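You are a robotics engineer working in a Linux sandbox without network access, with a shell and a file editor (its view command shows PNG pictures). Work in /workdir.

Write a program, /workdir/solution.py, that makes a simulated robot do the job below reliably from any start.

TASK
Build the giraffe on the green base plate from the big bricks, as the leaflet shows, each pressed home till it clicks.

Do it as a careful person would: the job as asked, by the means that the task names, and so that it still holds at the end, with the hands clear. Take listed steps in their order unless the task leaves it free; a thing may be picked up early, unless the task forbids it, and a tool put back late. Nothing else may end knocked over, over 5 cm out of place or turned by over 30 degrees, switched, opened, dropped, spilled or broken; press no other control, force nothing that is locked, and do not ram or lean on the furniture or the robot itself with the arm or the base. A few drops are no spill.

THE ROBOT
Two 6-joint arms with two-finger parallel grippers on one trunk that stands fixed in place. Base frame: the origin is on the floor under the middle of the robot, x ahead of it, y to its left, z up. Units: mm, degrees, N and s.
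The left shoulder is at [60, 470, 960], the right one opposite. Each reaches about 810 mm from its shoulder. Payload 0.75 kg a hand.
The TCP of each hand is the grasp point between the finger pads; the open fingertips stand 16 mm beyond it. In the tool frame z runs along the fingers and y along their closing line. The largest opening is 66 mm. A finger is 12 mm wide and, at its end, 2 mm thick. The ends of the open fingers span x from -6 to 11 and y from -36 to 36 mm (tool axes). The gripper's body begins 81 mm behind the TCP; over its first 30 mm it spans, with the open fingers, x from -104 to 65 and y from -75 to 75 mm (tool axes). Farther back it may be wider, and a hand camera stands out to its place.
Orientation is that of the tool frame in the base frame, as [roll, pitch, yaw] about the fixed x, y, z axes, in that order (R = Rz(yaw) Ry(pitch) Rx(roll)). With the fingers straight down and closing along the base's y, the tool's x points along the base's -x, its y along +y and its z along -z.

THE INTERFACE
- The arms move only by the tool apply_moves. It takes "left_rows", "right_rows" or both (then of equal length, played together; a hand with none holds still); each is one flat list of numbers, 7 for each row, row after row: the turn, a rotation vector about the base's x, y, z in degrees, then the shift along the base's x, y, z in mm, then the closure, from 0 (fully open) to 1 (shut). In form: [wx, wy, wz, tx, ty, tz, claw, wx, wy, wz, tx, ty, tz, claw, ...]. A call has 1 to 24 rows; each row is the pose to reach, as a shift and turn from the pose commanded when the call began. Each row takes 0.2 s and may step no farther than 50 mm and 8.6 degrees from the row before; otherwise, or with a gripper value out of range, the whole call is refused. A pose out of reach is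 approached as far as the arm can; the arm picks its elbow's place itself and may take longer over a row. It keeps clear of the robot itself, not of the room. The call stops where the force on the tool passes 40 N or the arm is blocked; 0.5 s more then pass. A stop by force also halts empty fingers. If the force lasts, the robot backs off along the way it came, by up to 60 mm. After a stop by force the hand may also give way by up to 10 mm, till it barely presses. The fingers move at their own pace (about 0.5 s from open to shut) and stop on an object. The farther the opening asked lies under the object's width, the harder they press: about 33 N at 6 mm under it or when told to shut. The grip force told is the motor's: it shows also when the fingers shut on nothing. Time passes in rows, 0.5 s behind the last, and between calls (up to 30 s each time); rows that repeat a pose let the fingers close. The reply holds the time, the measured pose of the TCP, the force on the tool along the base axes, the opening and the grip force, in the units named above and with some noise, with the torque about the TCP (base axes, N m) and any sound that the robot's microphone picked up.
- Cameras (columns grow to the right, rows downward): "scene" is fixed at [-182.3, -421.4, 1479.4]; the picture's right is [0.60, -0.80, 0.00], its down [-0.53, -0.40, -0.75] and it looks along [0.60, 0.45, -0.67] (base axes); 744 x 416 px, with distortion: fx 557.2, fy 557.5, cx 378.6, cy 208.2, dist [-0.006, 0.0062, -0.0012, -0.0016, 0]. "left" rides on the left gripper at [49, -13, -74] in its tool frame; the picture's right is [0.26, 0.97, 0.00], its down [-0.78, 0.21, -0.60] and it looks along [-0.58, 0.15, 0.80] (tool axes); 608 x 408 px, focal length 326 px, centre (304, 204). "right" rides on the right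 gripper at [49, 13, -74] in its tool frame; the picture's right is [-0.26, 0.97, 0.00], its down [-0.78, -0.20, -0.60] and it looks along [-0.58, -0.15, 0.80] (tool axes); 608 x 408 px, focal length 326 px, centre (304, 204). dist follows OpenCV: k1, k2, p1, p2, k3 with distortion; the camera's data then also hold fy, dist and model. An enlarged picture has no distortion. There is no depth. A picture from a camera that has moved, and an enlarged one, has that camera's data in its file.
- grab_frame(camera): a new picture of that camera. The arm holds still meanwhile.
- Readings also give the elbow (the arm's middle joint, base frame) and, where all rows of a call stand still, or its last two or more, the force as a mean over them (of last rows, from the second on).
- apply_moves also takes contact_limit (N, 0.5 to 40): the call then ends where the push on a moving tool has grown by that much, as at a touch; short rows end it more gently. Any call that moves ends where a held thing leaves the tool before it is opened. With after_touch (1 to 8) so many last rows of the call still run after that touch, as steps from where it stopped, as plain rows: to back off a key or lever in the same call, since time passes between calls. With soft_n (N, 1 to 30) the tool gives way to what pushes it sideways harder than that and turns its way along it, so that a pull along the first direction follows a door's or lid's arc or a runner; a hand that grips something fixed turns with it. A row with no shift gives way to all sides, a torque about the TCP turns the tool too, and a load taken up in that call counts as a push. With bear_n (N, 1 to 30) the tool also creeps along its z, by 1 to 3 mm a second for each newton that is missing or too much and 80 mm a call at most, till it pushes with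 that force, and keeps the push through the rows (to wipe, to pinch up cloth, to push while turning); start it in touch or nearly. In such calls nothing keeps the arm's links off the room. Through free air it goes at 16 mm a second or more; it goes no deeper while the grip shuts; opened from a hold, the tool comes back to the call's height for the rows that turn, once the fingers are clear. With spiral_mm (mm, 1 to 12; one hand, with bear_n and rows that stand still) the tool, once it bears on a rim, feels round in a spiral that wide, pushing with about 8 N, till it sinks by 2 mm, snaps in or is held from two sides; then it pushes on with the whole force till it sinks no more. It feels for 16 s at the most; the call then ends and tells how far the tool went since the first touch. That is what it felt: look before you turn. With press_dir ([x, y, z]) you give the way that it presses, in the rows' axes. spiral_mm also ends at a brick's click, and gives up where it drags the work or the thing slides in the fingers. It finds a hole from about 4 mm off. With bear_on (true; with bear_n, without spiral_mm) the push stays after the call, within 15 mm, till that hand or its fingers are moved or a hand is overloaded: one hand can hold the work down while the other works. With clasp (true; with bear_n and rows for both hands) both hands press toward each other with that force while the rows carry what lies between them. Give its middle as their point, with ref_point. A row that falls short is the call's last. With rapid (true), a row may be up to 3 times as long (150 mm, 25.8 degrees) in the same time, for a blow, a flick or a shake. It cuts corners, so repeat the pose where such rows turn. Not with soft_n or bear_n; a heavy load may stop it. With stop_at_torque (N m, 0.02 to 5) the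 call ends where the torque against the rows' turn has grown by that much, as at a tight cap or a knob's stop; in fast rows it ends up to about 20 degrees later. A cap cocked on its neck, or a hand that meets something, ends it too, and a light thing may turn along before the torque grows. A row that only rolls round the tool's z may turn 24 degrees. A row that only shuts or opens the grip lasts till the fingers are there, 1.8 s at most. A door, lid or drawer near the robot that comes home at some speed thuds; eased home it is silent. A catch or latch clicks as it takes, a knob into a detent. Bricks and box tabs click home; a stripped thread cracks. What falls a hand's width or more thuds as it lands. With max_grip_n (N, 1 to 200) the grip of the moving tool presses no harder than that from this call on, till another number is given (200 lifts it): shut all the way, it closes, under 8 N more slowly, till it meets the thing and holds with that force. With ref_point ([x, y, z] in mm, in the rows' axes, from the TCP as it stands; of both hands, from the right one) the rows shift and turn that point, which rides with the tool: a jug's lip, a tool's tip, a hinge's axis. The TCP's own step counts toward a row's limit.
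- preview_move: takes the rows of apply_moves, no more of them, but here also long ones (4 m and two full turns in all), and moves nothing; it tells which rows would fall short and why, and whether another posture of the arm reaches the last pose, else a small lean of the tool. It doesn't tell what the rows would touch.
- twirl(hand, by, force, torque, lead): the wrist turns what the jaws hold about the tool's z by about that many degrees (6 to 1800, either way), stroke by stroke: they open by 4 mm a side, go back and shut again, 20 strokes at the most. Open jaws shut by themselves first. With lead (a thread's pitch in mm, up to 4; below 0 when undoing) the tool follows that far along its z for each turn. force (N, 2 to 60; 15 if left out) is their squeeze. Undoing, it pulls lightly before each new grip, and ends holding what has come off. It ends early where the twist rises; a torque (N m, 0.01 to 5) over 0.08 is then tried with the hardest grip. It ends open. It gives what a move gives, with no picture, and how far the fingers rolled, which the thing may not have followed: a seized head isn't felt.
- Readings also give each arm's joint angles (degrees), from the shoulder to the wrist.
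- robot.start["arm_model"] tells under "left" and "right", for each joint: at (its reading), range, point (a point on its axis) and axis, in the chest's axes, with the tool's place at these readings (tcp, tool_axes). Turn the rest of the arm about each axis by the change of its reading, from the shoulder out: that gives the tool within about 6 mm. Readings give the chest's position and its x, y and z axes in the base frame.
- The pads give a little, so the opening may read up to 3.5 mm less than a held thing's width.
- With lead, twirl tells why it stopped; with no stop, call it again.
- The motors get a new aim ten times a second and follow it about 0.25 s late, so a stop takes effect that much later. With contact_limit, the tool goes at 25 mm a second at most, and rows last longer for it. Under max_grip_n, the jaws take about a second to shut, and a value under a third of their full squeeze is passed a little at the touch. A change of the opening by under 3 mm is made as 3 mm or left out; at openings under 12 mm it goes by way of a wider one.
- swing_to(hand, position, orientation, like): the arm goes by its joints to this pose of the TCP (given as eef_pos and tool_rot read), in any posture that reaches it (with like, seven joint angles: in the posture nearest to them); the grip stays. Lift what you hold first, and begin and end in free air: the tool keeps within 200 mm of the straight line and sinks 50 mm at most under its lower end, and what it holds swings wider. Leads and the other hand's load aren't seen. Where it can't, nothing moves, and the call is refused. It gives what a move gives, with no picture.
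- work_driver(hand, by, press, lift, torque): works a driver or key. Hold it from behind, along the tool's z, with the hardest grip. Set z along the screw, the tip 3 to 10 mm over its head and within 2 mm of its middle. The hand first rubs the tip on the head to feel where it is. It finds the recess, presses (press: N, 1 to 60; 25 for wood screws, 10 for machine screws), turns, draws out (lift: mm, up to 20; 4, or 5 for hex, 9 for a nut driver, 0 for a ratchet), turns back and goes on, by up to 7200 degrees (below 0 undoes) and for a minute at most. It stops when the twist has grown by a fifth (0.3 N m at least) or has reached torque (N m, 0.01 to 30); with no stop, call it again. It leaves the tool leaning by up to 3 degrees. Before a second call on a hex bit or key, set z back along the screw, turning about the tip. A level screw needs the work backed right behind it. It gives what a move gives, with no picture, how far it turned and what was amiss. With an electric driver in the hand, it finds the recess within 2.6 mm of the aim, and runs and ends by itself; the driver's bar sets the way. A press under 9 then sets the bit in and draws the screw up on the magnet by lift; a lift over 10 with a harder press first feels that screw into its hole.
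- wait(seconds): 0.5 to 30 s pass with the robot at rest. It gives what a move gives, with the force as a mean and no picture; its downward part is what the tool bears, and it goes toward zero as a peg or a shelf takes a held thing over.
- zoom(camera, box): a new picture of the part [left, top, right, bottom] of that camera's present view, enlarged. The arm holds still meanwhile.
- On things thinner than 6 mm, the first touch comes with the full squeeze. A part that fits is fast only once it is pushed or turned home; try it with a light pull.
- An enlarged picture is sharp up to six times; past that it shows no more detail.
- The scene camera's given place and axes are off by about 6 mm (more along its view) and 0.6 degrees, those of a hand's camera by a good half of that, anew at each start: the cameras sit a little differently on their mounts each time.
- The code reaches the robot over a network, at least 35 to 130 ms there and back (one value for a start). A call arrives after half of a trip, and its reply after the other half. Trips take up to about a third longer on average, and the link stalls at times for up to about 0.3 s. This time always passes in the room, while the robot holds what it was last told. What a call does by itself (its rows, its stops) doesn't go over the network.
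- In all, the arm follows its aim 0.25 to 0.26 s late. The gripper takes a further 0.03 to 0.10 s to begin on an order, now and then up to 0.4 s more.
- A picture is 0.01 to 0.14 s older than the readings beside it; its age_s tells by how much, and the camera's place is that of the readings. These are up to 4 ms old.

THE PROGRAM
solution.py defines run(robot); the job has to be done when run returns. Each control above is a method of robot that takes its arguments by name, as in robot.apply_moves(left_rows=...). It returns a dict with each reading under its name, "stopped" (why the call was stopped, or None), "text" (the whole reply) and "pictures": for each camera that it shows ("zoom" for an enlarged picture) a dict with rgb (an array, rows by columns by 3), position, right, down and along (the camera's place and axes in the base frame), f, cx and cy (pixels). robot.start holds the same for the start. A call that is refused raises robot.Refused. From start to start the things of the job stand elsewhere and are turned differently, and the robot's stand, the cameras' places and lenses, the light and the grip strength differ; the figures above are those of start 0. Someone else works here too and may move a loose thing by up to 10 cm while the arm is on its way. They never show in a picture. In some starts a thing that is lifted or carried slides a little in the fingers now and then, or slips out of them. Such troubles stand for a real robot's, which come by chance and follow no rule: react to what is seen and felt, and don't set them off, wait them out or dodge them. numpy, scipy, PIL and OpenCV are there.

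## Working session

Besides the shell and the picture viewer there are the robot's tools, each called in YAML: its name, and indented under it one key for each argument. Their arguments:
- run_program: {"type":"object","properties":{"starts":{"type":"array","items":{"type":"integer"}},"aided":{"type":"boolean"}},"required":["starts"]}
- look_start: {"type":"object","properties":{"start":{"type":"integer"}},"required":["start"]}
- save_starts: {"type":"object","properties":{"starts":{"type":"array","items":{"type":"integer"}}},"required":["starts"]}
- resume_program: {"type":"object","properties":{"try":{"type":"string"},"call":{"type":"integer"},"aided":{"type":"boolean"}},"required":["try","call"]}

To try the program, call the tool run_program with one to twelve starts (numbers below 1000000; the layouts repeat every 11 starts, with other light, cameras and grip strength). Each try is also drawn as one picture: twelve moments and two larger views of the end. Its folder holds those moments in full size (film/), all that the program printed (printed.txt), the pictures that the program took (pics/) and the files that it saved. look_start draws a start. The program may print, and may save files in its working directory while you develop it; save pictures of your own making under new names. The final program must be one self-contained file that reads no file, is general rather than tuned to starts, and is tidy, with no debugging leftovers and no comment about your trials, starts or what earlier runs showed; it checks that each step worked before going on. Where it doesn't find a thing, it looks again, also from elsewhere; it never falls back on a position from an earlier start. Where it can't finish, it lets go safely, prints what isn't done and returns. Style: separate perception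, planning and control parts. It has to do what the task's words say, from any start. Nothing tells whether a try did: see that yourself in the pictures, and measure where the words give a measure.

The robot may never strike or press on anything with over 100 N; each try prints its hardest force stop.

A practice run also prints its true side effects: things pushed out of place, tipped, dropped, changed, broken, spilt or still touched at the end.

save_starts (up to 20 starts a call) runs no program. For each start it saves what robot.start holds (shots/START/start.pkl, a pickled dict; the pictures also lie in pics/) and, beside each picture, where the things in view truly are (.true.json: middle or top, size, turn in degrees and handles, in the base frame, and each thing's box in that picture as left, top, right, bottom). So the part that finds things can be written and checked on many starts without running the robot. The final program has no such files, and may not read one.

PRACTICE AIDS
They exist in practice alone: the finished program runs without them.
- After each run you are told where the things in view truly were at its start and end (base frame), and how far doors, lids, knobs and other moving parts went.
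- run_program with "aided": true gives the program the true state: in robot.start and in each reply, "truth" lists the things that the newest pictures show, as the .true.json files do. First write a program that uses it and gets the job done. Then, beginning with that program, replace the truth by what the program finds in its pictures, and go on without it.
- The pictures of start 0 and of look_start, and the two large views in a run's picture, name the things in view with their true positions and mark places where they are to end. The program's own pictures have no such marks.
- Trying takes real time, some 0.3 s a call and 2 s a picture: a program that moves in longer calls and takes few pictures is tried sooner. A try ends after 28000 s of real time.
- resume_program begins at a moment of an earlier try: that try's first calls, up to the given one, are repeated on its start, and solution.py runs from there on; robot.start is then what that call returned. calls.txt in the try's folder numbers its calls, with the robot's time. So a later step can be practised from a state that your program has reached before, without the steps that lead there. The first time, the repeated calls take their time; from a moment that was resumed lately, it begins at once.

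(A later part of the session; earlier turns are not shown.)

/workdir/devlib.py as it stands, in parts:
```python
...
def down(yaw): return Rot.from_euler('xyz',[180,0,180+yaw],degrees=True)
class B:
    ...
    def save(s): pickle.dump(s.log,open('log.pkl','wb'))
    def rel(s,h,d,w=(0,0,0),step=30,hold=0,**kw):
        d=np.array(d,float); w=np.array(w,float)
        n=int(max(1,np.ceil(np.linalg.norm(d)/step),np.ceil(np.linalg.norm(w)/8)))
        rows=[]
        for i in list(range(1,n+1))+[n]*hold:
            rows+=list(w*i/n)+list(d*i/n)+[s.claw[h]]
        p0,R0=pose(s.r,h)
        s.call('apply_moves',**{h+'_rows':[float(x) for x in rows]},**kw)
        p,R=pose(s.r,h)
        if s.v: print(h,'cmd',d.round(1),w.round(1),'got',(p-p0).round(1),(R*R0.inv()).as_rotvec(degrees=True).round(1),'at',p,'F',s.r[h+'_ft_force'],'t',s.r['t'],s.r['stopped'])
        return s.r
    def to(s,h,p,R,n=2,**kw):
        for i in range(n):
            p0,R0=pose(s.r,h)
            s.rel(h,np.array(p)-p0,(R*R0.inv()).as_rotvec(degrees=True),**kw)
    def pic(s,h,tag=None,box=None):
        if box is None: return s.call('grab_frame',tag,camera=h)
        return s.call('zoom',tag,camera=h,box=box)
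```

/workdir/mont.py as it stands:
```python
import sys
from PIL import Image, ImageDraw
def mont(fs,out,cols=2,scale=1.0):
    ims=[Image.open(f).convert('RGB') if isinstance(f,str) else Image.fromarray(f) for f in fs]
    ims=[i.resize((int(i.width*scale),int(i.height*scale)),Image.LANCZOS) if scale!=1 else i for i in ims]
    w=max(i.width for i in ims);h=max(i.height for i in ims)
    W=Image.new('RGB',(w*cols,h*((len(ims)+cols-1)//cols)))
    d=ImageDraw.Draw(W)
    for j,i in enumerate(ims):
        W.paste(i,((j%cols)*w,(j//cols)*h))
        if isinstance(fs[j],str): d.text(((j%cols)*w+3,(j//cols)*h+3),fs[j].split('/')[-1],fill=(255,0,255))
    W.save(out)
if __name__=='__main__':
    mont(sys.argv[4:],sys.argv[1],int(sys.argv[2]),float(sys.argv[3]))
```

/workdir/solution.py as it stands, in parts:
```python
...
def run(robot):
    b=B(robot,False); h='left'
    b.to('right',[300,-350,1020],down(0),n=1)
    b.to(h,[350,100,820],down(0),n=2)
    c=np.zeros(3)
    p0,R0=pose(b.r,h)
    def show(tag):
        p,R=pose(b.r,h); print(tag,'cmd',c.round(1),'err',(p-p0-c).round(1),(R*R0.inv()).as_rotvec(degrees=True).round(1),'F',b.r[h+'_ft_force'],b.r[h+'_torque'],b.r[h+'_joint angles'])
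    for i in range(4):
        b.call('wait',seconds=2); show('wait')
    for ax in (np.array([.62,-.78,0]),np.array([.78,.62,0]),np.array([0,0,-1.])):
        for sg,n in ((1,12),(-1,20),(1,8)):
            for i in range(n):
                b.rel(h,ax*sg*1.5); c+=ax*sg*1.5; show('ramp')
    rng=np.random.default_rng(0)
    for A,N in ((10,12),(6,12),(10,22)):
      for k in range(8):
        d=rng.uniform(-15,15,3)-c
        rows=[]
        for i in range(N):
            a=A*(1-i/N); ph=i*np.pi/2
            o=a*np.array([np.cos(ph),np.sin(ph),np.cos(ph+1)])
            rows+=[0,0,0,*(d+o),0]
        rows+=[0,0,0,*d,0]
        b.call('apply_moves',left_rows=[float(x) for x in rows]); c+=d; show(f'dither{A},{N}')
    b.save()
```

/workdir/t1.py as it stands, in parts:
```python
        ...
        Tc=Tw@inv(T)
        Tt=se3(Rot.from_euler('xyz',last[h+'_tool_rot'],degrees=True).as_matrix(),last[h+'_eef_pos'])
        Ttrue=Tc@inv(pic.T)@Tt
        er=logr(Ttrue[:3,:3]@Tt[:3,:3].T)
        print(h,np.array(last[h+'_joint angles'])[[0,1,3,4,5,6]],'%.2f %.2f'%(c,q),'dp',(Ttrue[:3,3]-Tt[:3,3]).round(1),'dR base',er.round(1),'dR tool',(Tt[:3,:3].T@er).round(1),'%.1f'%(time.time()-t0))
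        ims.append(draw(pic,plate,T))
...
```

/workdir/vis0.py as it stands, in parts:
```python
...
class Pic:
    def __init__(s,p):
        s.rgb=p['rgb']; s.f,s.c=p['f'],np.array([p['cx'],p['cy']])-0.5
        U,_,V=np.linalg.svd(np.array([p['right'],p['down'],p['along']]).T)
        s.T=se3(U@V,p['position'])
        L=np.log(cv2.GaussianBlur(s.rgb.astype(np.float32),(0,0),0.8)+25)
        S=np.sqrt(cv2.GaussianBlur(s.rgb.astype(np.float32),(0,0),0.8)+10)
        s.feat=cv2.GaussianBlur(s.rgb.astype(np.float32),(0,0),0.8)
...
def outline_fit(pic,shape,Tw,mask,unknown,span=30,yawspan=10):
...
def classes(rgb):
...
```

```bash
cd /workdir; cat > src/a_geom.py <<'EOF'
# ---------------------------------------------------------------- geometry

def frame(R=None, p=None):
    T = np.eye(4)
    if R is not None:
        T[:3, :3] = R
    if p is not None:
        T[:3, 3] = p
    return T


def inverse(T):
    return frame(T[:3, :3].T, -T[:3, :3].T @ T[:3, 3])


def rotation(vector):
    return Rotation.from_rotvec(vector, degrees=True).as_matrix()


def rotvec(R):
    return Rotation.from_matrix(R).as_rotvec(degrees=True)


def level(x, y, z, yaw=0.0):
    """An upright frame at a place, turned about the vertical."""
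    return frame(rotation([0, 0, yaw]), [x, y, z])


def carry(T, points):
    return np.asarray(points, float) @ T[:3, :3].T + T[:3, 3]


def nudge(T, step):
    """Shift a frame by step[:3] and turn it about its own origin by step[3:]."""
    return frame(rotation(step[3:]) @ T[:3, :3], T[:3, 3] + step[:3])


def difference(A, B):
    """The step that takes frame B to frame A."""
    return np.concatenate([A[:3, 3] - B[:3, 3], rotvec(A[:3, :3] @ B[:3, :3].T)])


def wrap(angle, period=360.0):
    return (angle + period / 2) % period - period / 2


def heading(vector):
    return math.degrees(math.atan2(vector[1], vector[0]))


def towards(angle):
    return np.array([math.cos(math.radians(angle)), math.sin(math.radians(angle)), 0.0])


def tilt_of(T):
    return math.degrees(math.acos(np.clip(T[2, 2], -1, 1)))


def norm(vector):
    return float(np.linalg.norm(vector))

EOF
cat > src/b_shape.py <<'EOF'
# ---------------------------------------------------------------- the parts

PITCH = 16.0
BRICK_HEIGHT = 19.2
PLATE_HEIGHT = 6.4
STUD_HEIGHT = 4.4
STUD_RADIUS = 4.6
STUD_BORE = 2.87
SIDE_PLAY = 0.45
SLOPE_TOE = 6.6


class Shape:
    """A building part: origin in the middle of its foot, x along its length."""

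    def __init__(self, name, colour, length, width, height, sloped=False):
        self.name, self.colour, self.height, self.sloped = name, colour, height, sloped
        a, b = (length * PITCH - SIDE_PLAY) / 2, (width * PITCH - SIDE_PLAY) / 2
        self.half = np.array([a, b])
        self.radius = math.hypot(a, b)
        self.period = 360.0 if sloped else 90.0 if length == width else 180.0
        self.studs = np.array([((i - (length - 1) / 2) * PITCH, (j - (width - 1) / 2) * PITCH)
                               for i in range(int(sloped), length) for j in range(width)])
        profile = [(-a, 0), (a, 0), (a, height)]
        profile += [(0, height), (-a, SLOPE_TOE)] if sloped else [(-a, height)]
        self.corners = np.array([(x, y, z) for x, z in profile for y in (-b, b)], float)
        planes, edges = [[0, 1, 0, b], [0, -1, 0, b]], []
        for (x0, z0), (x1, z1) in zip(profile, profile[1:] + profile[:1]):
            normal = np.array([z1 - z0, 0, x0 - x1]) / math.hypot(x1 - x0, z1 - z0)
            planes.append([*normal, normal @ [x0, 0, z0]])
            edges += [((x0, -b, z0), (x0, b, z0))] + [((x0, y, z0), (x1, y, z1)) for y in (-b, b)]
        self.planes = np.array(planes)
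        self._sample(edges)
        ring = np.array([towards(angle)[:2] for angle in range(0, 360, 45)]) * STUD_RADIUS
        tops = (self.studs[:, None] + ring[None]).reshape(-1, 2)
        self.hull = np.vstack([self.corners, np.c_[tops, np.full(len(tops), height + STUD_HEIGHT)]])

    def _sample(self, edges):
        """Points along all edges and stud rims; each stud and piece of edge is one group."""
        points, tangents, groups = [], [], []
        for number, centre in enumerate(self.studs):
            top = self.height + STUD_HEIGHT
            for radius, z, count in ((STUD_RADIUS, top, 16), (STUD_BORE, top, 16), (STUD_RADIUS, self.height, 16)):
                for angle in (np.arange(count) + 0.5) * 360 / count:
                    points.append(radius * towards(angle) + [*centre, z])
                    tangents.append(towards(angle + 90))
                    groups.append(number)
        number = len(self.studs)
        for start, end in edges:
            start, end = np.array(start, float), np.array(end, float)
            pieces = max(1, round(norm(end - start) / PITCH))
            count = max(4, round(norm(end - start) / pieces))
            for i in range(pieces * count):
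                points.append(start + (i + 0.5) / (pieces * count) * (end - start))
                tangents.append((end - start) / norm(end - start))
                groups.append(number + i // count)
            number += pieces
        self.points, self.tangents, self.groups = np.array(points), np.array(tangents), np.array(groups)

    def hides(self, points, eye, margin=-0.04, studs=True):
        """Which points (own frame) lie behind this part as seen from the eye."""
        rays = eye - points
        room = self.planes[:, 3] + margin - points @ self.planes[:, :3].T
        rate = rays @ self.planes[:, :3].T
        reach = room / np.where(np.abs(rate) < 1e-9, 1e-9, rate)
        hidden = np.where(rate < 0, reach, 0).max(1).clip(0) < np.where(rate >= 0, reach, 1).min(1).clip(None, 1)
        if studs:
            rise = np.where(np.abs(rays[:, 2]) < 1e-9, 1e-9, rays[:, 2])
            ends = (np.array([[self.height], [self.height + STUD_HEIGHT + margin]]) - points[:, 2]) / rise
            low, high = ends.min(0).clip(0), ends.max(0)
            open_ = np.nonzero((high > low) & ~hidden)[0]
            if len(open_):
                offset, ray = self.studs[None] - points[open_, None, :2], rays[open_, None, :2]
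                along = ((offset * ray).sum(2) / ((ray * ray).sum(2) + 1e-12)).clip(low[open_, None], high[open_, None])
                miss = ((offset - along[..., None] * ray) ** 2).sum(2)
                hidden[open_] = (miss < (STUD_RADIUS + margin) ** 2).any(1)
        return hidden


BASE = Shape("green base plate", "green", 8, 6, PLATE_HEIGHT)
BROWN = Shape("brown 2x2 brick", "brown", 2, 2, BRICK_HEIGHT)
YELLOW = Shape("yellow 2x2 brick", "yellow", 2, 2, BRICK_HEIGHT)
ORANGE = Shape("orange 2x2 brick", "orange", 2, 2, BRICK_HEIGHT)
BODY = Shape("yellow 2x6 brick", "yellow", 6, 2, BRICK_HEIGHT)
HEAD = Shape("yellow 2x3 brick", "yellow", 3, 2, BRICK_HEIGHT)
RUMP = Shape("orange sloped brick", "orange", 2, 2, BRICK_HEIGHT, sloped=True)
CAP = Shape("brown 2x2 plate", "brown", 2, 2, PLATE_HEIGHT)
SHAPES = (BASE, BROWN, YELLOW, ORANGE, BODY, HEAD, RUMP, CAP)

EOF
cat > src/c_fit.py <<'EOF'
# ---------------------------------------------------------------- perception: pictures and model fits

class View:
    """One picture with its pinhole model; poses given to it are in the camera's frame."""

    def __init__(self, picture):
        self.rgb = np.asarray(picture["rgb"])
        self.height, self.width = self.rgb.shape[:2]
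        self.f = float(picture["f"])
        self.centre = np.array([picture["cx"], picture["cy"]], float) - 0.5
        u, _, vt = np.linalg.svd(np.array([picture["right"], picture["down"], picture["along"]], float).T)
        self.told = frame(u @ vt, picture["position"])
        self.blocked = np.zeros((self.height, self.width), bool)
        self._levels = {}

    def project(self, points):
        return points[..., :2] / np.maximum(points[..., 2:], 1.0) * self.f + self.centre

    def rays(self, pixels):
        flat = (np.asarray(pixels, float) - self.centre) / self.f
        return np.concatenate([flat, np.ones(flat.shape[:-1] + (1,))], -1)

    def layer(self, blur):
        """Smoothed picture, its edge directions (doubled angle) and its noise."""
        blur = max(0.7, round(blur * 4) / 4)
        if blur not in self._levels:
            image = cv2.GaussianBlur(np.sqrt(self.rgb.astype(np.float32) + 12) * 20, (0, 0), blur)
            gx, gy = (cv2.Sobel(image, cv2.CV_32F, *order, ksize=3, scale=0.125) for order in ((1, 0), (0, 1)))
            xx, yy, xy = (gx * gx).sum(2), (gy * gy).sum(2), (gx * gy).sum(2)
            noise = max(math.sqrt(np.percentile((xx + yy)[::3, ::3], 40)), 0.5 / blur)
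            power = xx + yy + (3 * noise) ** 2
            self._levels[blur] = image, np.dstack([(xx - yy) / power, 2 * xy / power]), noise
        return self._levels[blur]


class Model:
    """Parts fixed to each other, as (shape, pose) pairs in a common frame."""

    def __init__(self, parts):
        self.parts = list(parts)
        self.points = np.vstack([carry(T, s.points) for s, T in self.parts])
        self.tangents = np.vstack([s.tangents @ T[:3, :3].T for s, T in self.parts])
        self.groups = np.concatenate([s.groups + 1000 * i for i, (s, _) in enumerate(self.parts)])
        self.on_stud = np.concatenate([s.groups < len(s.studs) for s, _ in self.parts])
        self.owner = self.groups // 1000

    def visible(self, view, pose, others=()):
        """Indices of the edge points in sight; others are (shape, pose in the camera) that may hide some."""
        seen = carry(pose, self.points)
        pixels = view.project(seen)
        keep = np.nonzero((seen[:, 2] > 15) & (pixels > 3).all(1)
                          & (pixels < [view.width - 4, view.height - 4]).all(1))[0]
        keep = keep[~view.blocked[pixels[keep, 1].astype(int), pixels[keep, 0].astype(int)]]
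        for shape, T, margin in [(s, pose @ T, -0.04) for s, T in self.parts] + [(s, T, 0.8) for s, T in others]:
            back = inverse(T)
            keep = keep[~shape.hides(carry(back, seen[keep]), back[:3, 3], margin)]
        return keep


@functools.lru_cache(None)
def model_of(shape):
    return Model([(shape, np.eye(4))])


class Trace:
    """The visible edge points of a model as they fall into a picture."""

    def __init__(self, view, model, pose, index):
        self.view, self.index, self.pose = view, index, pose
        self.points = carry(pose, model.points[index])
        self.pixels = view.project(self.points)
        along = view.project(self.points + 0.1 * model.tangents[index] @ pose[:3, :3].T) - self.pixels
        self.along = along / (np.linalg.norm(along, axis=1, keepdims=True) + 1e-9)
        self.across = self.along[:, ::-1] * [-1, 1]
        self.doubled = np.c_[self.across[:, 0] ** 2 - self.across[:, 1] ** 2, 2 * self.across.prod(1)]
        self.scale = view.f / np.median(self.points[:, 2])

    def jacobian(self, rows, directions):
        """Pixel motion of some points along given directions for a step of the pose."""
        points = self.points[rows]
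        pull = np.c_[directions, -(directions * points[:, :2]).sum(1) / points[:, 2]] * self.view.f / points[:, 2:]
        return np.c_[pull, np.radians(np.cross(points - self.pose[:3, 3], pull))]

    def agreement(self, blur, rows=slice(None), shifts=None):
        """How well the picture's edges run along the model's, for each point (and pixel shift)."""
        field = self.view.layer(blur)[1]
        grid = self.pixels[rows, None] + (np.zeros((1, 1, 2)) if shifts is None else shifts)
        return (sample(field, grid) * self.doubled[rows, None]).sum(2)


def sample(image, grid):
    grid = grid.astype(np.float32)
    return cv2.remap(image, grid[..., 0], grid[..., 1], cv2.INTER_LINEAR, borderMode=cv2.BORDER_REPLICATE)


def robust_step(jacobian, offsets, weights, widths, prior, pulled):
    """Pose step that explains most offsets; prior is an information matrix about the step `pulled`."""
    step = np.zeros(6)
    for width in widths:
        trust = weights / (1 + ((offsets - jacobian @ step) / width) ** 2) ** 2 / widths[-1] ** 2
        information = jacobian.T @ (jacobian * trust[:, None]) + prior
        step = np.linalg.solve(information, jacobian.T @ (trust * offsets) + prior @ pulled)
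    return step, information


def match_groups(trace, model, span):
    """Shift each stud and each piece of edge by itself, up to span mm, onto the picture."""
    blur = max(0.7, 0.3 * trace.scale)
    count = int(np.clip(span * trace.scale / blur, 2, 14))
    steps = np.arange(-count, count + 1) * span * trace.scale / count
    square = np.stack(np.meshgrid(steps, steps), -1).reshape(-1, 2)
    groups = model.groups[trace.index]
    rows, directions, offsets, weights = [], [], [], []
    for group in np.unique(groups):
        members = np.nonzero(groups == group)[0]
        stud = model.on_stud[trace.index[members[0]]]
        if len(members) < (20 if stud else 5):
            continue
        middle = members[len(members) // 2]
        shifts = square if stud else steps[:, None] * trace.across[middle]
        score = trace.agreement(blur, members, shifts[None]).mean(0)
        nearness = 1 - 0.3 * (shifts ** 2).sum(1) / steps[-1] ** 2
        best = np.argmax(score * nearness)
        close = (np.linalg.norm(shifts - shifts[best], axis=1) < 0.8 * trace.scale + steps[1] - steps[0])
        share = np.clip(score - 0.85 * score[best], 0, None) * close
        if score[best] < 0.2:
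            continue
        shift = share @ shifts / share.sum()
        for direction in np.eye(2) if stud else [trace.across[middle]]:
            rows.append(members[np.argmax(trace.points[members] @ trace.pose[:3, 2])] if stud else middle)
            directions.append(direction)
            offsets.append(shift @ direction)
            weights.append(score[best] * (1.0 if stud else 0.6))
    if len(rows) < 4:
        return None
    return trace.jacobian(rows, np.array(directions)), np.array(offsets), np.array(weights)


def match_points(trace, span):
    """The nearest picture edge across each model point, to a fraction of a pixel."""
    image, _, noise = trace.view.layer(0.15 * trace.scale)
    count = max(2, round(span * trace.scale))
    steps = np.arange(-count - 2, count + 3)
    line = trace.pixels[:, None] + steps[None, :, None] * trace.across[:, None]
    profile = sum(sample(image, line + side * trace.scale * trace.along[:, None]) for side in (-0.4, 0, 0.4)) / 3
    slope = np.linalg.norm(profile[:, 2:] - profile[:, :-2], axis=2) / 2
    before, here, after = slope[:, :-2], slope[:, 1:-1], slope[:, 2:]
    merit = np.where((here >= before) & (here > after), np.minimum(here, 8 * noise), 0)
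    merit = merit * np.exp(-0.5 * (steps[2:-2] / (0.7 * count)) ** 2)
    pick = np.arange(len(merit)), merit.argmax(1)
    bend = np.minimum(before[pick] - 2 * here[pick] + after[pick], -1e-6)
    found = merit[pick] > 0
    offsets = np.where(found, steps[2:-2][pick[1]] + 0.5 * (before[pick] - after[pick]) / bend, 0)
    return offsets, found * np.clip((here[pick] / noise - 1) / 3, 0, 1)


Fit = collections.namedtuple("Fit", "pose score count information")
NO_FIT = Fit(None, 0.0, 0, None)


def fit_model(view, model, pose, spans=(4.0, 2.0), doubt=(5.0, 3.0), others=()):
    """Refine a pose in the camera's frame: first by whole studs and edges, then point by point."""
    prior = np.diag(np.repeat(1 / np.square(doubt), 3))
    first = pose
    for span, coarse in [(s, True) for s in spans] + [(s, False) for s in (0.8, 0.6, 0.5, 0.5)]:
        index = model.visible(view, pose, others)
        if len(index) < 25:
            return NO_FIT
        trace = Trace(view, model, pose, index)
        if coarse:
            matches = match_groups(trace, model, span)
            if matches is None:
                return NO_FIT
            widths = np.geomspace(span, 0.4, 8) * trace.scale
        else:
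            offsets, weights = match_points(trace, span)
            matches = trace.jacobian(slice(None), trace.across), offsets, 0.25 * weights
            widths = np.geomspace(0.5, 0.2, 4) * max(trace.scale, 2.5)
        step, information = robust_step(*matches, widths, prior, difference(first, pose))
        pose = nudge(pose, step)
    trace = Trace(view, model, pose, index)
    return Fit(pose, float(trace.agreement(0.2 * trace.scale).mean()), len(index), information)

EOF
cat > src/_head.py <<'EOF'
"""Build the giraffe of the leaflet from big bricks on the green base plate."""
import collections
import functools
import itertools
import math

import cv2
import numpy as np
from scipy.optimize import least_squares, minimize
from scipy.spatial.transform import Rotation


EOF
cat > load.py <<'EOF'
import glob
_src=open('/workdir/src/_head.py').read()+'\n'.join(open(f).read() for f in sorted(glob.glob('/workdir/src/[a-z]_*.py')))
open('/tmp/_all.py','w').write(_src)
exec(compile(_src,'/tmp/_all.py','exec'))
def draw(view,model,pose,img=None,col=(255,0,255),others=()):
    img=view.rgb.copy() if img is None else img
    if pose is None: return img
    idx=model.visible(view,pose,others)
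    for u,v in view.project(carry(pose,model.points[idx])): img[int(round(v)),int(round(u))]=col
    return img
def shape_of(name):
    if 'base' in name: return BASE
    if 'building' in name: return CAP
    if 'sloped' in name: return RUMP
    if 'six' in name: return BODY
    if 'three' in name: return HEAD
    if 'brick' in name: return {'b':BROWN,'y':YELLOW,'o':ORANGE}[name[0]]
EOF
cat > t3.py <<'EOF'
import pickle,sys,time
from load import *
import vis0
from mont import mont
rng=np.random.default_rng(0); ims=[]
for run in ['runs/005_start2','runs/005_start9']:
    L=pickle.load(open(run+'/log.pkl','rb')); tr=L[0][2]['truth']
    for n,k,r in L:
        if 'left_eef_pos' in r: last=r
        if n=='zoom' or k.get('tag')=='plate':
            h=k['camera']; P=list(r['pictures'].values())[0]; pic=vis0.Pic(P); v=View(P)
            nm=k['tag'] if n=='zoom' else 'green base plate'
            t=min([t for t in tr if t['name']==nm],key=lambda t:np.linalg.norm(np.array(t['centre'])-last[h+'_eef_pos']))
            if n=='zoom' and np.linalg.norm((np.array(t['centre'])-last[h+'_eef_pos'])[:2])>15: continue
            if n!='zoom' and h=='right' and rng.random()<.7: continue
            green,warm,dark=vis0.classes(pic.rgb)
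            sh=shape_of(nm); Tw=level(*t['centre'][:2],730,t['yaw']+180*(sh is RUMP))
            if sh.colour=='brown': warm=warm|dark
            T,c=vis0.outline_fit(pic,sh,Tw,*((warm,dark&False) if n=='zoom' else (green,dark|warm)))
            if n!='zoom': v.blocked=cv2.dilate(cv2.morphologyEx((dark|warm).astype(np.uint8),cv2.MORPH_OPEN,np.ones((15,15))),np.ones((5,5)))>0
            t0=time.time(); F=fit_model(v,model_of(sh),T,spans=(6,4,2)); dt=time.time()-t0
            ok=0;E=[]
            for i in range(10):
                G=fit_model(v,model_of(sh),nudge(F.pose,rng.normal(size=6)*[2,2,3,2,2,2]),spans=(6,4,2))
                if G.pose is not None:
                    e=difference(G.pose,F.pose); 
                    if norm(e[:3])<1 and norm(e[3:])<1.5: ok+=1; E.append(e)
                    else: print('   bad',round(G.score,2),e.round(1))
            W=v.told@F.pose
            print(nm[:22],h,'%.2f %d'%(F.score,F.count),'ok',ok,'sd',np.sqrt(np.mean(np.square(E),0)).round(2) if E else '', 'tilt',rotvec(W[:3,:3]@Tw[:3,:3].T).round(1),'z %.1f'%W[2,3],'%.2fs'%dt)
            if sh.colour=='brown': ims.append(draw(v,model_of(sh),F.pose,col=(0,255,255)))
mont(ims[:6],'pics/a.png',3,0.8)
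EOF
python3 t3.py
```

```text
green base plate left 0.79 2150 ok 10 sd [0. 0. 0. 0. 0. 0.] tilt [1.6 2.2 2. ] z 727.8 0.20s
green base plate left 0.72 2441 ok 10 sd [0.   0.   0.01 0.01 0.01 0.  ] tilt [1.6 2.5 1.9] z 726.9 0.16s
green base plate left 0.80 2197 ok 10 sd [0.   0.   0.   0.01 0.   0.  ] tilt [1.3 2.4 2.1] z 728.0 0.18s
green base plate left 0.76 2507 ok 10 sd [0.   0.   0.01 0.01 0.01 0.  ] tilt [1.2 2.5 1.9] z 727.7 0.16s
green base plate left 0.79 2219 ok 10 sd [0.   0.   0.   0.   0.01 0.  ] tilt [1.  2.4 1.9] z 728.1 0.17s
green base plate left 0.76 2514 ok 10 sd [0.   0.   0.01 0.01 0.01 0.  ] tilt [0.9 2.5 1.7] z 728.4 0.17s
green base plate left 0.78 1952 ok 10 sd [0. 0. 0. 0. 0. 0.] tilt [1.7 1.8 2. ] z 728.6 0.16s
green base plate left 0.70 2307 ok 10 sd [0.   0.   0.02 0.01 0.01 0.  ] tilt [1.7 2.2 1.9] z 726.9 0.14s
green base plate left 0.76 1779 ok 10 sd [0.   0.   0.01 0.01 0.01 0.  ] tilt [1.4 1.8 2. ] z 728.1 0.15s
green base plate left 0.67 2173 ok 10 sd [0.   0.01 0.04 0.03 0.01 0.  ] tilt [1.5 2.1 1.8] z 727.7 0.14s
yellow two-by-two bric left 0.90 336 ok 10 sd [0.01 0.01 0.01 0.02 0.03 0.01] tilt [0.7 2.2 1.2] z 728.1 0.07s
   bad 0.59 [ -1.2   3.6   4.5 -12.8  -2.4  -1.5]
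yellow two-by-six bric left 0.83 733 ok 9 sd [0.   0.   0.   0.01 0.01 0.  ] tilt [0.4 2.5 1.3] z 728.1 0.09s
orange two-by-two bric left 0.90 359 ok 10 sd [0.02 0.01 0.01 0.02 0.05 0.02] tilt [1.1 2.2 1.5] z 728.1 0.06s
brown two-by-two build left 0.88 333 ok 10 sd [0.02 0.   0.02 0.04 0.14 0.07] tilt [1.  1.9 2.2] z 728.1 0.08s
green base plate right 0.86 1657 ok 10 sd [0. 0. 0. 0. 0. 0.] tilt [-0.8 -1.4  5.7] z 740.4 0.14s
green base plate right 0.85 1922 ok 10 sd [0. 0. 0. 0. 0. 0.] tilt [-2.9 -0.2  5.5] z 726.0 0.15s
green base plate right 0.85 1977 ok 10 sd [0. 0. 0. 0. 0. 0.] tilt [-2.8 -0.2  5.5] z 726.0 0.15s
   bad 0.36 [-0.2  2.6 -6.7 -2.1 -1.5 -2.3]
   bad 0.35 [-0.3  1.2 -6.9  1.4 -0.9 -3. ]
   bad 0.55 [ -0.1   4.5 -10.1  -5.7  -3.8  -1.4]
   bad 0.83 [ -1.9   1.2 -13.5   6.6  -7.8  -4.1]
   bad 0.5 [ -0.4   4.5 -10.7  -3.8  -3.5  -3.6]
   bad 0.43 [-0.9  3.1 -7.1 -3.5 -1.5 -4.4]
   bad 0.51 [-0.1  3.3 -7.2 -3.4 -4.2 -1.1]
   bad 0.83 [ -1.9   1.2 -13.6   6.6  -7.8  -4.2]
   bad 0.52 [-0.1  3.4 -7.3 -3.7 -4.3 -1.2]
   bad 0.38 [-0.1  0.1 -0.  -0.7 -1.9 -0.3]
brown two-by-two brick right 0.36 396 ok 0 sd  tilt [ 8.  -3.   7.5] z 717.9 0.08s
orange two-by-two slop right 0.90 309 ok 10 sd [0.16 0.08 0.36 0.08 0.47 0.13] tilt [-2.6  0.2  6. ] z 730.1 0.06s
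orange two-by-two bric right 0.89 316 ok 10 sd [0.01 0.02 0.03 0.03 0.05 0.02] tilt [-2.7  0.2  6.2] z 731.0 0.06s
green base plate left 0.89 2128 ok 10 sd [0. 0. 0. 0. 0. 0.] tilt [-0.2  2.1 -0.6] z 732.2 0.18s
green base plate left 0.85 2351 ok 10 sd [0.   0.   0.01 0.01 0.01 0.  ] tilt [-0.1  2.3 -0.8] z 731.4 0.16s
green base plate left 0.89 2094 ok 10 sd [0. 0. 0. 0. 0. 0.] tilt [-0.2  2.2 -0.7] z 731.7 0.15s
green base plate left 0.86 2388 ok 10 sd [0.   0.   0.02 0.01 0.01 0.  ] tilt [-0.2  2.2 -1.3] z 731.4 0.15s
green base plate left 0.89 2031 ok 10 sd [0. 0. 0. 0. 0. 0.] tilt [-0.4  2.1 -0.9] z 732.3 0.16s
green base plate left 0.89 2142 ok 10 sd [0.   0.   0.   0.   0.01 0.  ] tilt [-0.4  2.1 -1.1] z 732.5 0.17s
green base plate left 0.88 2292 ok 10 sd [0. 0. 0. 0. 0. 0.] tilt [-0.1  2.1 -0.7] z 733.3 0.19s
green base plate left 0.82 2521 ok 10 sd [0.   0.   0.   0.   0.01 0.  ] tilt [ 0.1  2.2 -0.7] z 732.2 0.16s
green base plate left 0.86 2101 ok 10 sd [0. 0. 0. 0. 0. 0.] tilt [-0.1  1.9 -0.7] z 732.6 0.18s
green base plate left 0.81 2362 ok 10 sd [0.   0.   0.01 0.   0.   0.  ] tilt [ 0.2  2.  -0.7] z 733.3 0.17s
brown two-by-two brick left 0.94 390 ok 10 sd [0.04 0.01 0.02 0.03 0.12 0.05] tilt [-0.6  1.5  0.1] z 732.7 0.07s
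yellow two-by-two bric left 0.94 359 ok 10 sd [0.01 0.   0.01 0.02 0.03 0.02] tilt [ 0.2  1.7 -0.6] z 732.2 0.07s
yellow two-by-six bric left 0.91 614 ok 10 sd [0.01 0.   0.01 0.01 0.02 0.01] tilt [-0.7  1.8 -1.1] z 732.9 0.09s
orange two-by-two bric left 0.92 299 ok 10 sd [0.01 0.01 0.01 0.02 0.04 0.01] tilt [ 0.7  1.5 -0.4] z 732.2 0.07s
brown two-by-two build left 0.94 364 ok 10 sd [0.05 0.01 0.07 0.14 0.3  0.15] tilt [-0.   1.2 -0.1] z 732.6 0.09s
green base plate right 0.83 2194 ok 10 sd [0. 0. 0. 0. 0. 0.] tilt [ 2.6  1.1 -0.4] z 731.4 0.18s
   bad 0.64 [-0.6  0.6 -1.1 -0.3 -1.4 -0.6]
   bad 0.56 [-0.4  1.1 -1.  -1.7 -0.8 -0.3]
   bad 0.63 [-0.4  0.6 -1.2 -0.1 -0.7 -0.3]
   bad 0.56 [-0.2  1.2 -0.8 -2.3 -0.3  0. ]
   bad 0.63 [-0.4  0.7 -1.5 -0.1 -0.6 -0.3]
   bad 0.57 [-0.8  1.2 -1.3 -1.8 -1.9 -0.7]
   bad 0.64 [-0.9  0.9 -1.7 -0.5 -1.8 -0.8]
   bad 0.64 [-0.5  0.6 -1.2 -0.2 -1.1 -0.5]
brown two-by-two brick right 0.61 343 ok 2 sd [0.23 0.19 0.58 0.2  0.8  0.32] tilt [  0.2 -13.9  -3. ] z 728.9 0.07s
yellow two-by-two bric right 0.86 362 ok 10 sd [0.02 0.01 0.02 0.02 0.07 0.03] tilt [ 2.8  0.1 -1.6] z 730.0 0.06s
orange two-by-two slop right 0.85 307 ok 10 sd [0.   0.01 0.01 0.01 0.02 0.01] tilt [ 2.6  0.4 -2.4] z 730.3 0.06s
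orange two-by-two bric right 0.87 348 ok 10 sd [0.04 0.01 0.02 0.02 0.12 0.04] tilt [ 2.4  0.3 -2.8] z 729.8 0.07s
yellow two-by-three br right 0.84 488 ok 10 sd [0.01 0.   0.01 0.01 0.03 0.01] tilt [ 2.8  0.  -0.7] z 729.9 0.07s
```

```bash
cd /workdir; cat > src/f_kin.py <<'EOF'
# ---------------------------------------------------------------- planning: the arms' kinematics

class Chain:
    """Kinematics of one arm's six joints, from the model that the robot gives."""

    def __init__(self, start, hand):
        model = start["arm_model"][hand]
        chest = frame(np.array(start["chest axes"], float).T, start["chest position"])
        self.used = [i for i, axis in enumerate(model["axis"]) if norm(axis) > 0.5]
        self.rest = np.array(model["at"], float)[self.used]
        self.limits = np.array(model["range"], float)[self.used]
        self.points = carry(chest, np.array(model["point"])[self.used])
        axes = np.array(model["axis"], float)[self.used] @ chest[:3, :3].T
        self.axes = axes / np.linalg.norm(axes, axis=1, keepdims=True)
        u, _, vt = np.linalg.svd(np.array(model["tool_axes"], float).T)
        self.tool = chest @ frame(u @ vt, model["tcp"])
        self.shoulder, elbow, wrist = self.points[1], self.points[2], self.points[4]
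        self.upper, self.fore = norm(elbow - self.shoulder), norm(wrist - elbow)
        self.hand = norm(self.tool[:3, 3] - wrist)
        self.rest_bearing = heading(wrist - self.shoulder)
        self.rest_slopes = self._slopes(wrist)

    def _slopes(self, wrist):
        """Angles of upper arm and forearm from the vertical, elbow up, or None out of reach."""
        line = wrist - self.shoulder
        span = norm(line)
        if not abs(self.upper - self.fore) + 50 < span < self.upper + self.fore - 0.5:
            return None
        slope = math.atan2(norm(line[:2]), line[2])
        lift = math.acos((self.upper ** 2 + span ** 2 - self.fore ** 2) / (2 * self.upper * span))
        drop = math.acos((self.fore ** 2 + span ** 2 - self.upper ** 2) / (2 * self.fore * span))
        return np.degrees([slope - lift, slope + drop])

    def links(self, q):
        """The motion of each link from the model's posture."""
        turns = Rotation.from_rotvec(self.axes * (q - self.rest)[:, None], degrees=True).as_matrix()
        T, out = np.eye(4), []
        for R, point in zip(turns, self.points):
            T = T @ frame(R, point - R @ point)
            out.append(T)
        return out

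    def forward(self, q):
        return self.links(q)[-1] @ self.tool

    def jacobian(self, q):
        """Shift (mm) and turn (degrees) of the TCP for one degree of each joint."""
        links = self.links(q)
        tcp = (links[-1] @ self.tool)[:3, 3]
        axes = np.array([T[:3, :3] @ axis for T, axis in zip(links, self.axes)])
        points = np.array([carry(T, point) for T, point in zip(links, self.points)])
        return np.vstack([np.radians(np.cross(axes, tcp - points)).T, axes.T])

    def refine(self, q, T, rounds=3, damping=1e-6):
        for _ in range(rounds):
            J = self.jacobian(q)
            q = q + np.linalg.solve(J.T @ J + damping * np.eye(6), J.T @ difference(T, self.forward(q)))
        return q

    def solve(self, T):
        """Joint angles for a pose of the TCP (elbow up, wrist bent down), or None."""
        wrist = T[:3, 3] - self.hand * T[:3, 2]
        slopes = self._slopes(wrist)
        if slopes is None:
            return None
        q = self.rest.copy()
        q[0] += self.axes[0, 2] * wrap(heading(wrist - self.shoulder) - self.rest_bearing)
        upper, fore = slopes - self.rest_slopes
        q[1:3] += upper, fore - upper
        R = self.links(q)[2][:3, :3]
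        roll, bend = R @ self.axes[3], R @ self.axes[4]
        rest_z, z = R @ self.tool[:3, 2], T[:3, 2]
        outward = roll * np.sign(self.axes[3] @ (self.points[4] - self.points[2]))
        normal = np.cross(outward, z)
        q[3] += math.degrees(math.atan2(np.cross(bend, normal) @ roll, bend @ normal))
        q[4] += math.degrees(math.acos(np.clip(outward @ z, -1, 1)) - math.acos(np.clip(outward @ rest_z, -1, 1)))
        x = self.forward(q)[:3, 0]
        spin = math.degrees(math.atan2(np.cross(x, T[:3, 0]) @ z, x @ T[:3, 0]))
        q[5] = wrap(q[5] + spin * np.sign(self.axes[5] @ self.tool[:3, 2]))
        return q

EOF
cat > t4.py <<'EOF'
import pickle
from load import *
L=pickle.load(open('runs/006_start1/log.pkl','rb'))
def tp(r,h): return frame(Rotation.from_euler('xyz',r[h+'_tool_rot'],degrees=True).as_matrix(),r[h+'_eef_pos'])
h='left'; C=Chain(L[0][2],h); cmd=tp(L[0][2],h)
E=[];Tau=[];Q=[];D=[]
for n,k,r in L[1:]:
    if n=='apply_moves' and 'left_rows' in k:
        row=np.array(k['left_rows'][-7:]); cmd=nudge(cmd,np.r_[row[3:6],row[:3]])
        q=np.array(r[h+'_joint angles'])[C.used]; T=tp(r,h)
        qs=C.solve(T); D.append(np.r_[qs-q,difference(T,C.forward(qs))])
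        qc=C.solve(cmd)
        J=C.jacobian(qs); tau=J[:3].T@np.array(r[h+'_ft_force'])*180/np.pi/1000+J[3:].T@np.array(r[h+'_torque'])
        E.append(qc-qs);Tau.append(tau);Q.append(qs)
E=np.array(E);Tau=np.array(Tau);Q=np.array(Q);D=np.array(D)
print(D.mean(0).round(2),D.std(0).round(2))
for j in range(6):
    a,b=np.polyfit(E[:,j],Tau[:,j],1); print(j,'K Nm/deg %.2f'%-a,'zero at %.2f'%(-b/a),'res %.2f'%np.std(Tau[:,j]-a*E[:,j]-b),'range',np.percentile(E[:,j],[3,97]).round(2))
import matplotlib; matplotlib.use('Agg'); import matplotlib.pyplot as plt
f,ax=plt.subplots(4,2,figsize=(14,9))
for a,j in zip(ax,(0,1,2,4)): a[0].plot(E[:,j],'.-'); a[0].plot(np.r_[0,np.diff(Q[:,j])].clip(-.5,.5),'.'); a[1].plot(E[:,j],Tau[:,j],'.')
plt.savefig('pics/a.png',dpi=80)
for hh in ['left','right']:
  C=Chain(L[0][2],hh); rng=np.random.default_rng(0)
  for i in range(3):
    q=np.array([40,40,70,0,60,0])+rng.normal(size=6)*[10,10,10,30,15,80]; print((C.solve(C.forward(q))-q).round(2))
EOF
python3 t4.py
```

```text
[ 0.01 -0.04  0.08 -0.03 -0.04  0.04  0.   -0.16 -0.   -0.02  0.03  0.  ] [0.03 0.04 0.06 0.04 0.06 0.06 0.   0.   0.   0.   0.   0.  ]
0 K Nm/deg 0.35 zero at 0.02 res 0.25 range [-0.35  0.35]
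1 K Nm/deg 0.32 zero at 0.89 res 0.46 range [-0.66  0.95]
2 K Nm/deg 2.34 zero at -1.06 res 0.63 range [-1.72 -0.49]
3 K Nm/deg -0.40 zero at -0.05 res 0.10 range [-0.11  0.05]
4 K Nm/deg -0.53 zero at 0.23 res 0.62 range [0.19 0.79]
5 K Nm/deg 0.14 zero at 0.11 res 0.02 range [-0.28  0.4 ]Traceback (most recent call last):
  File "/workdir/t4.py", line 19, in <module>
    import matplotlib; matplotlib.use('Agg'); import matplotlib.pyplot as plt
    ^^^^^^^^^^^^^^^^^
ModuleNotFoundError: No module named 'matplotlib'
```

```bash
cd /workdir; sed -i '/^import matplotlib/,/^plt.savefig/d' t4.py; cat >> t4.py <<'EOF'
F=np.array([r[h+'_ft_force']+r[h+'_torque'] for n,k,r in L[1:] if n=='apply_moves' and 'left_rows' in k])
C=Chain(L[0][2],h)
A=np.c_[E,np.ones(len(E))]
X=np.linalg.lstsq(A,F,rcond=None)[0]; print(X.round(2)); print((F-A@X).std(0))
for name in ('3x3','pinv','full'):
    M=[];y=[]
    for q,e,f in zip(Q,E,F):
        J=C.jacobian(q); Jp=J[:3]*180/np.pi/1000
        P={'3x3':np.c_[np.linalg.inv(Jp[:,:3].T),np.zeros((3,3))],'pinv':np.linalg.pinv(Jp.T),'full':np.linalg.inv(np.vstack([Jp,J[3:]]).T)[:3]}[name]
        M.append(np.c_[-P*e,P[:,:3]]); y.append(f[:3])
    M=np.vstack(M);y=np.concatenate(y); x=np.linalg.lstsq(M,y,rcond=None)[0]; print(name,x.round(2),np.std(y-M@x))
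print(np.c_[E,np.r_[np.zeros((1,6)),np.diff(Q,axis=0)]][[5,10,22,28,38,48,62,78,88,104,110,119]].round(2))
EOF
python3 t4.py | tail -42
```

```text
[ 0.01 -0.04  0.08 -0.03 -0.04  0.04  0.   -0.16 -0.   -0.02  0.03  0.  ] [0.03 0.04 0.06 0.04 0.06 0.06 0.   0.   0.   0.   0.   0.  ]
0 K Nm/deg 0.35 zero at 0.02 res 0.25 range [-0.35  0.35]
1 K Nm/deg 0.32 zero at 0.89 res 0.46 range [-0.66  0.95]
2 K Nm/deg 2.34 zero at -1.06 res 0.63 range [-1.72 -0.49]
3 K Nm/deg -0.40 zero at -0.05 res 0.10 range [-0.11  0.05]
4 K Nm/deg -0.53 zero at 0.23 res 0.62 range [0.19 0.79]
5 K Nm/deg 0.14 zero at 0.11 res 0.02 range [-0.28  0.4 ]
[-0.   -0.02  0.04 -0.03 -0.03  0.02]
[-0.01 -0.02  0.04 -0.01 -0.04  0.01]
[-0.01 -0.01  0.02  0.03 -0.02 -0.03]
[-0.    0.   -0.   -0.02 -0.01  0.01]
[-0.    0.   -0.01  0.   -0.01 -0.01]
[-0.    0.01 -0.02  0.04 -0.   -0.03]
[[-2.48  4.67  0.74 -0.    0.07 -0.14]
 [-2.09  2.46  2.29  0.02  0.01 -0.  ]
 [ 3.85 -5.11  1.06  0.08  0.07  0.01]
 [ 0.22  1.35  1.97  0.05 -0.03  0.02]
 [ 3.15 -3.43 -0.37 -0.07 -0.04  0.01]
 [ 3.28 -3.93 -0.24 -0.   -0.07  0.01]
 [ 2.99 -4.29  0.54  0.12  0.11  0.01]]
[0.88276633 1.06775377 0.51069224 0.03541406 0.03314811 0.02314263]
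3x3 [ 0.48  1.04  1.37  0.   -0.    0.    0.01  0.53 -1.32] 1.207271314089968
pinv [ 5.8000e-01  1.2300e+00  3.4400e+00  1.0500e+00  2.6000e+00 -4.0237e+02
  0.0000e+00  6.0000e-02 -2.7800e+00] 1.1201222508443163
full [ 0.28  1.2   1.03 15.43 -0.57  0.22  0.03  0.73 -0.79] 0.9348309796959355
[[ 0.32  0.74 -1.63 -0.11  0.7   0.38 -0.06  0.4  -0.73  0.09  0.38 -0.11]
 [ 0.21  0.86 -1.5  -0.02  0.5   0.22 -0.02  0.13 -0.37  0.    0.24 -0.02]
 [ 0.17 -0.67 -0.7  -0.05  0.45  0.3   0.02 -0.24  0.43  0.   -0.19  0.02]
 [ 0.19 -0.56 -0.8  -0.05  0.44  0.32 -0.02 -0.27  0.5  -0.   -0.23 -0.02]
 [ 0.14  0.67 -1.45  0.03  0.41  0.22  0.03  0.02 -0.7  -0.06  0.26  0.06]
 [-0.24  0.78 -1.43 -0.02  0.52 -0.13 -0.12 -0.03  0.01 -0.07  0.1  -0.18]
 [ 0.29  0.66 -1.06 -0.    0.4   0.3   0.18 -0.   -0.04 -0.    0.04  0.18]
 [-0.29  0.63 -1.13  0.05  0.29 -0.31 -0.29 -0.01 -0.05 -0.04  0.28 -0.16]
 [-0.32  0.93 -0.86 -0.    0.43 -0.21  0.    0.15  0.1  -0.   -0.25  0.  ]
 [-0.21 -0.53 -1.42  0.04  0.59 -0.13  0.01 -0.16  0.02 -0.09  0.08  0.06]
 [-0.19 -0.52 -1.68 -0.    0.56 -0.08  0.   -0.   -0.06 -0.03  0.42  0.01]
 [-0.15  0.47 -1.13  0.01  0.16 -0.05 -0.01 -0.03  0.01  0.05 -0.2  -0.04]]
```

```bash
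cd /workdir; cat > src/k_arm.py <<'EOF'
# ---------------------------------------------------------------- control: one arm

OPENING = 66.0
DEAD_BAND = np.array([0.27, 0.65, 0.4, 0.08, 0.15, 0.2])
FINE_STEP = np.array([0.035, 0.04, 0.05, 0.08, 0.08, 0.15])


class Link:
    """The line to the robot; keeps the newest readings."""

    def __init__(self, robot):
        self.robot, self.readings = robot, robot.start

    def call(self, name, **arguments):
        reply = getattr(self.robot, name)(**arguments)
        if "left_eef_pos" in reply:
            self.readings = reply
        return reply


class Arm:
    """Moves one arm by its readings, allowing for the dead band that friction gives each joint."""

    def __init__(self, link, hand):
        self.link, self.hand = link, hand
        self.chain = Chain(link.robot.start, hand)
        self.aim = self.pose
        self.claw = 0.0
        self.band = DEAD_BAND.copy()
        self.middle = np.zeros(6)
        self.slid = np.zeros(6)

    def read(self, name):
        return self.link.readings[self.hand + "_" + name]

    @property
    def pose(self):
        return frame(Rotation.from_euler("xyz", self.read("tool_rot"), degrees=True).as_matrix(), self.read("eef_pos"))

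    @property
    def joints(self):
        told = np.array(self.read("joint angles"), float)[self.chain.used]
        J = self.chain.jacobian(told) * np.array([[3.0], [3.0], [3.0], [1.0], [1.0], [1.0]]) / [[3], [3], [3], [1], [1], [1]]
        miss = difference(self.pose, self.chain.forward(told))
        return told + np.linalg.solve(J.T @ J + np.eye(6), J.T @ miss)

    @property
    def aimed_joints(self):
        return self.chain.refine(self.joints, self.aim, 4, 1e-3)

    def play(self, poses, **options):
        """Send poses as rows; returns the reply."""
        rows = []
        for T in poses:
            step = difference(T, self.aim)
            rows += [*step[3:], *step[:3], self.claw]
        reply = self.link.call("apply_moves", **{self.hand + "_rows": [float(v) for v in rows]}, **options)
        self.aim = poses[-1]
        return reply

    def learn(self, before, pushed):
        """Note where each joint's dead band lies, from how a move ended."""
        now = self.joints
        lag, moved = self.aimed_joints - now, now - before
        for j in np.nonzero(pushed)[0]:
            edge = self.middle[j] + pushed[j] * self.band[j]
            surplus = (lag[j] - edge) * pushed[j]
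            if moved[j] * pushed[j] < FINE_STEP[j]:
                surplus = max(surplus, 0.0)
            elif self.slid[j] == -pushed[j]:
                change = np.clip(0.25 * surplus, -0.15 * self.band[j], 0.15 * self.band[j])
                self.band[j] += change
                surplus -= change
            self.middle[j] += pushed[j] * surplus
            self.slid[j] = pushed[j]

    def step_to(self, q, share=1.0):
        """One short move towards joint angles."""
        now, aimed = self.joints, self.aimed_joints
        wanted = q - now
        pushed = np.sign(wanted) * (np.abs(wanted) > FINE_STEP)
        goal = np.where(pushed != 0, now + share * wanted + self.middle + pushed * self.band, aimed)
        count = int(np.ceil(max(1, np.abs(goal - aimed).max() / 1.5)))
        self.play([self.chain.forward(aimed + (goal - aimed) * (i + 1) / count) for i in range(count)])
        self.learn(now, pushed)

EOF
cat > solution.py <<'EOF'
import sys; sys.path.insert(0,'/workdir')
from load import *
from devlib import *
def run(robot):
    b=B(robot,False); h='left'
    pl=robot.start['truth'][0]
    b.to('right',[300,-350,1020],down(0),n=1)
    yaw=wrap(pl['yaw'],90)
    b.to(h,[*pl['centre'][:2],800],down(yaw),n=2)
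    class Lk(Link):
        def call(s,name,**kw):
            r=b.call(name,**kw); s.readings=b.r; return r
    link=Lk(robot); link.readings=b.r
    a=Arm(link,h); T0=frame(down(yaw).as_matrix(),[*pl['centre'][:2],800])
    rng=np.random.default_rng(0)
    for k in range(24):
        T=nudge(T0,rng.uniform(-1,1,6)*[6,6,6,1.5,1.5,3]); q=a.chain.solve(T); s=''
        for i in range(4):
            a.step_to(q,0.9); e=difference(a.pose,T); s+=f' {e[:3].round(1)}{norm(e[3:]):.1f}'
        print(s,'band',a.band.round(2))
        b.pic(h,'plate')
    # press on the plate with shut fingers
    a.claw=1
    T=nudge(T0,np.array([0,0,-25,0,0,0.])); a.step_to(a.chain.solve(T)); a.step_to(a.chain.solve(T))
    for i in range(8):
        T=nudge(T,np.array([0,0,-3,0,0,0.])); a.step_to(a.chain.solve(T)); print(difference(a.pose,T).round(1),a.pose[2,3],a.read('ft_force'))
        if a.pose[2,3]-T[2,3]>1.5: break
    b.pic(h,'plate')
    for i in range(14):
        a.play([nudge(a.aim,np.array([0,0,-4,0,0,0.]))]*3); print('press',difference(a.pose,T).round(1),a.read('mean force') if h+'_mean force' in b.r else a.read('ft_force'),a.read('torque'),(a.aimed_joints-a.joints-a.middle).round(2),b.r['stopped'])
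        if i%2: b.pic(h,'press')
        if b.r['stopped'] or a.read('ft_force')[2]>26: break
    for i in range(2): a.play([nudge(a.aim,np.array([0,0,45,0,0,0.]))])
    b.save()
EOF
```

```text
(no output)
```

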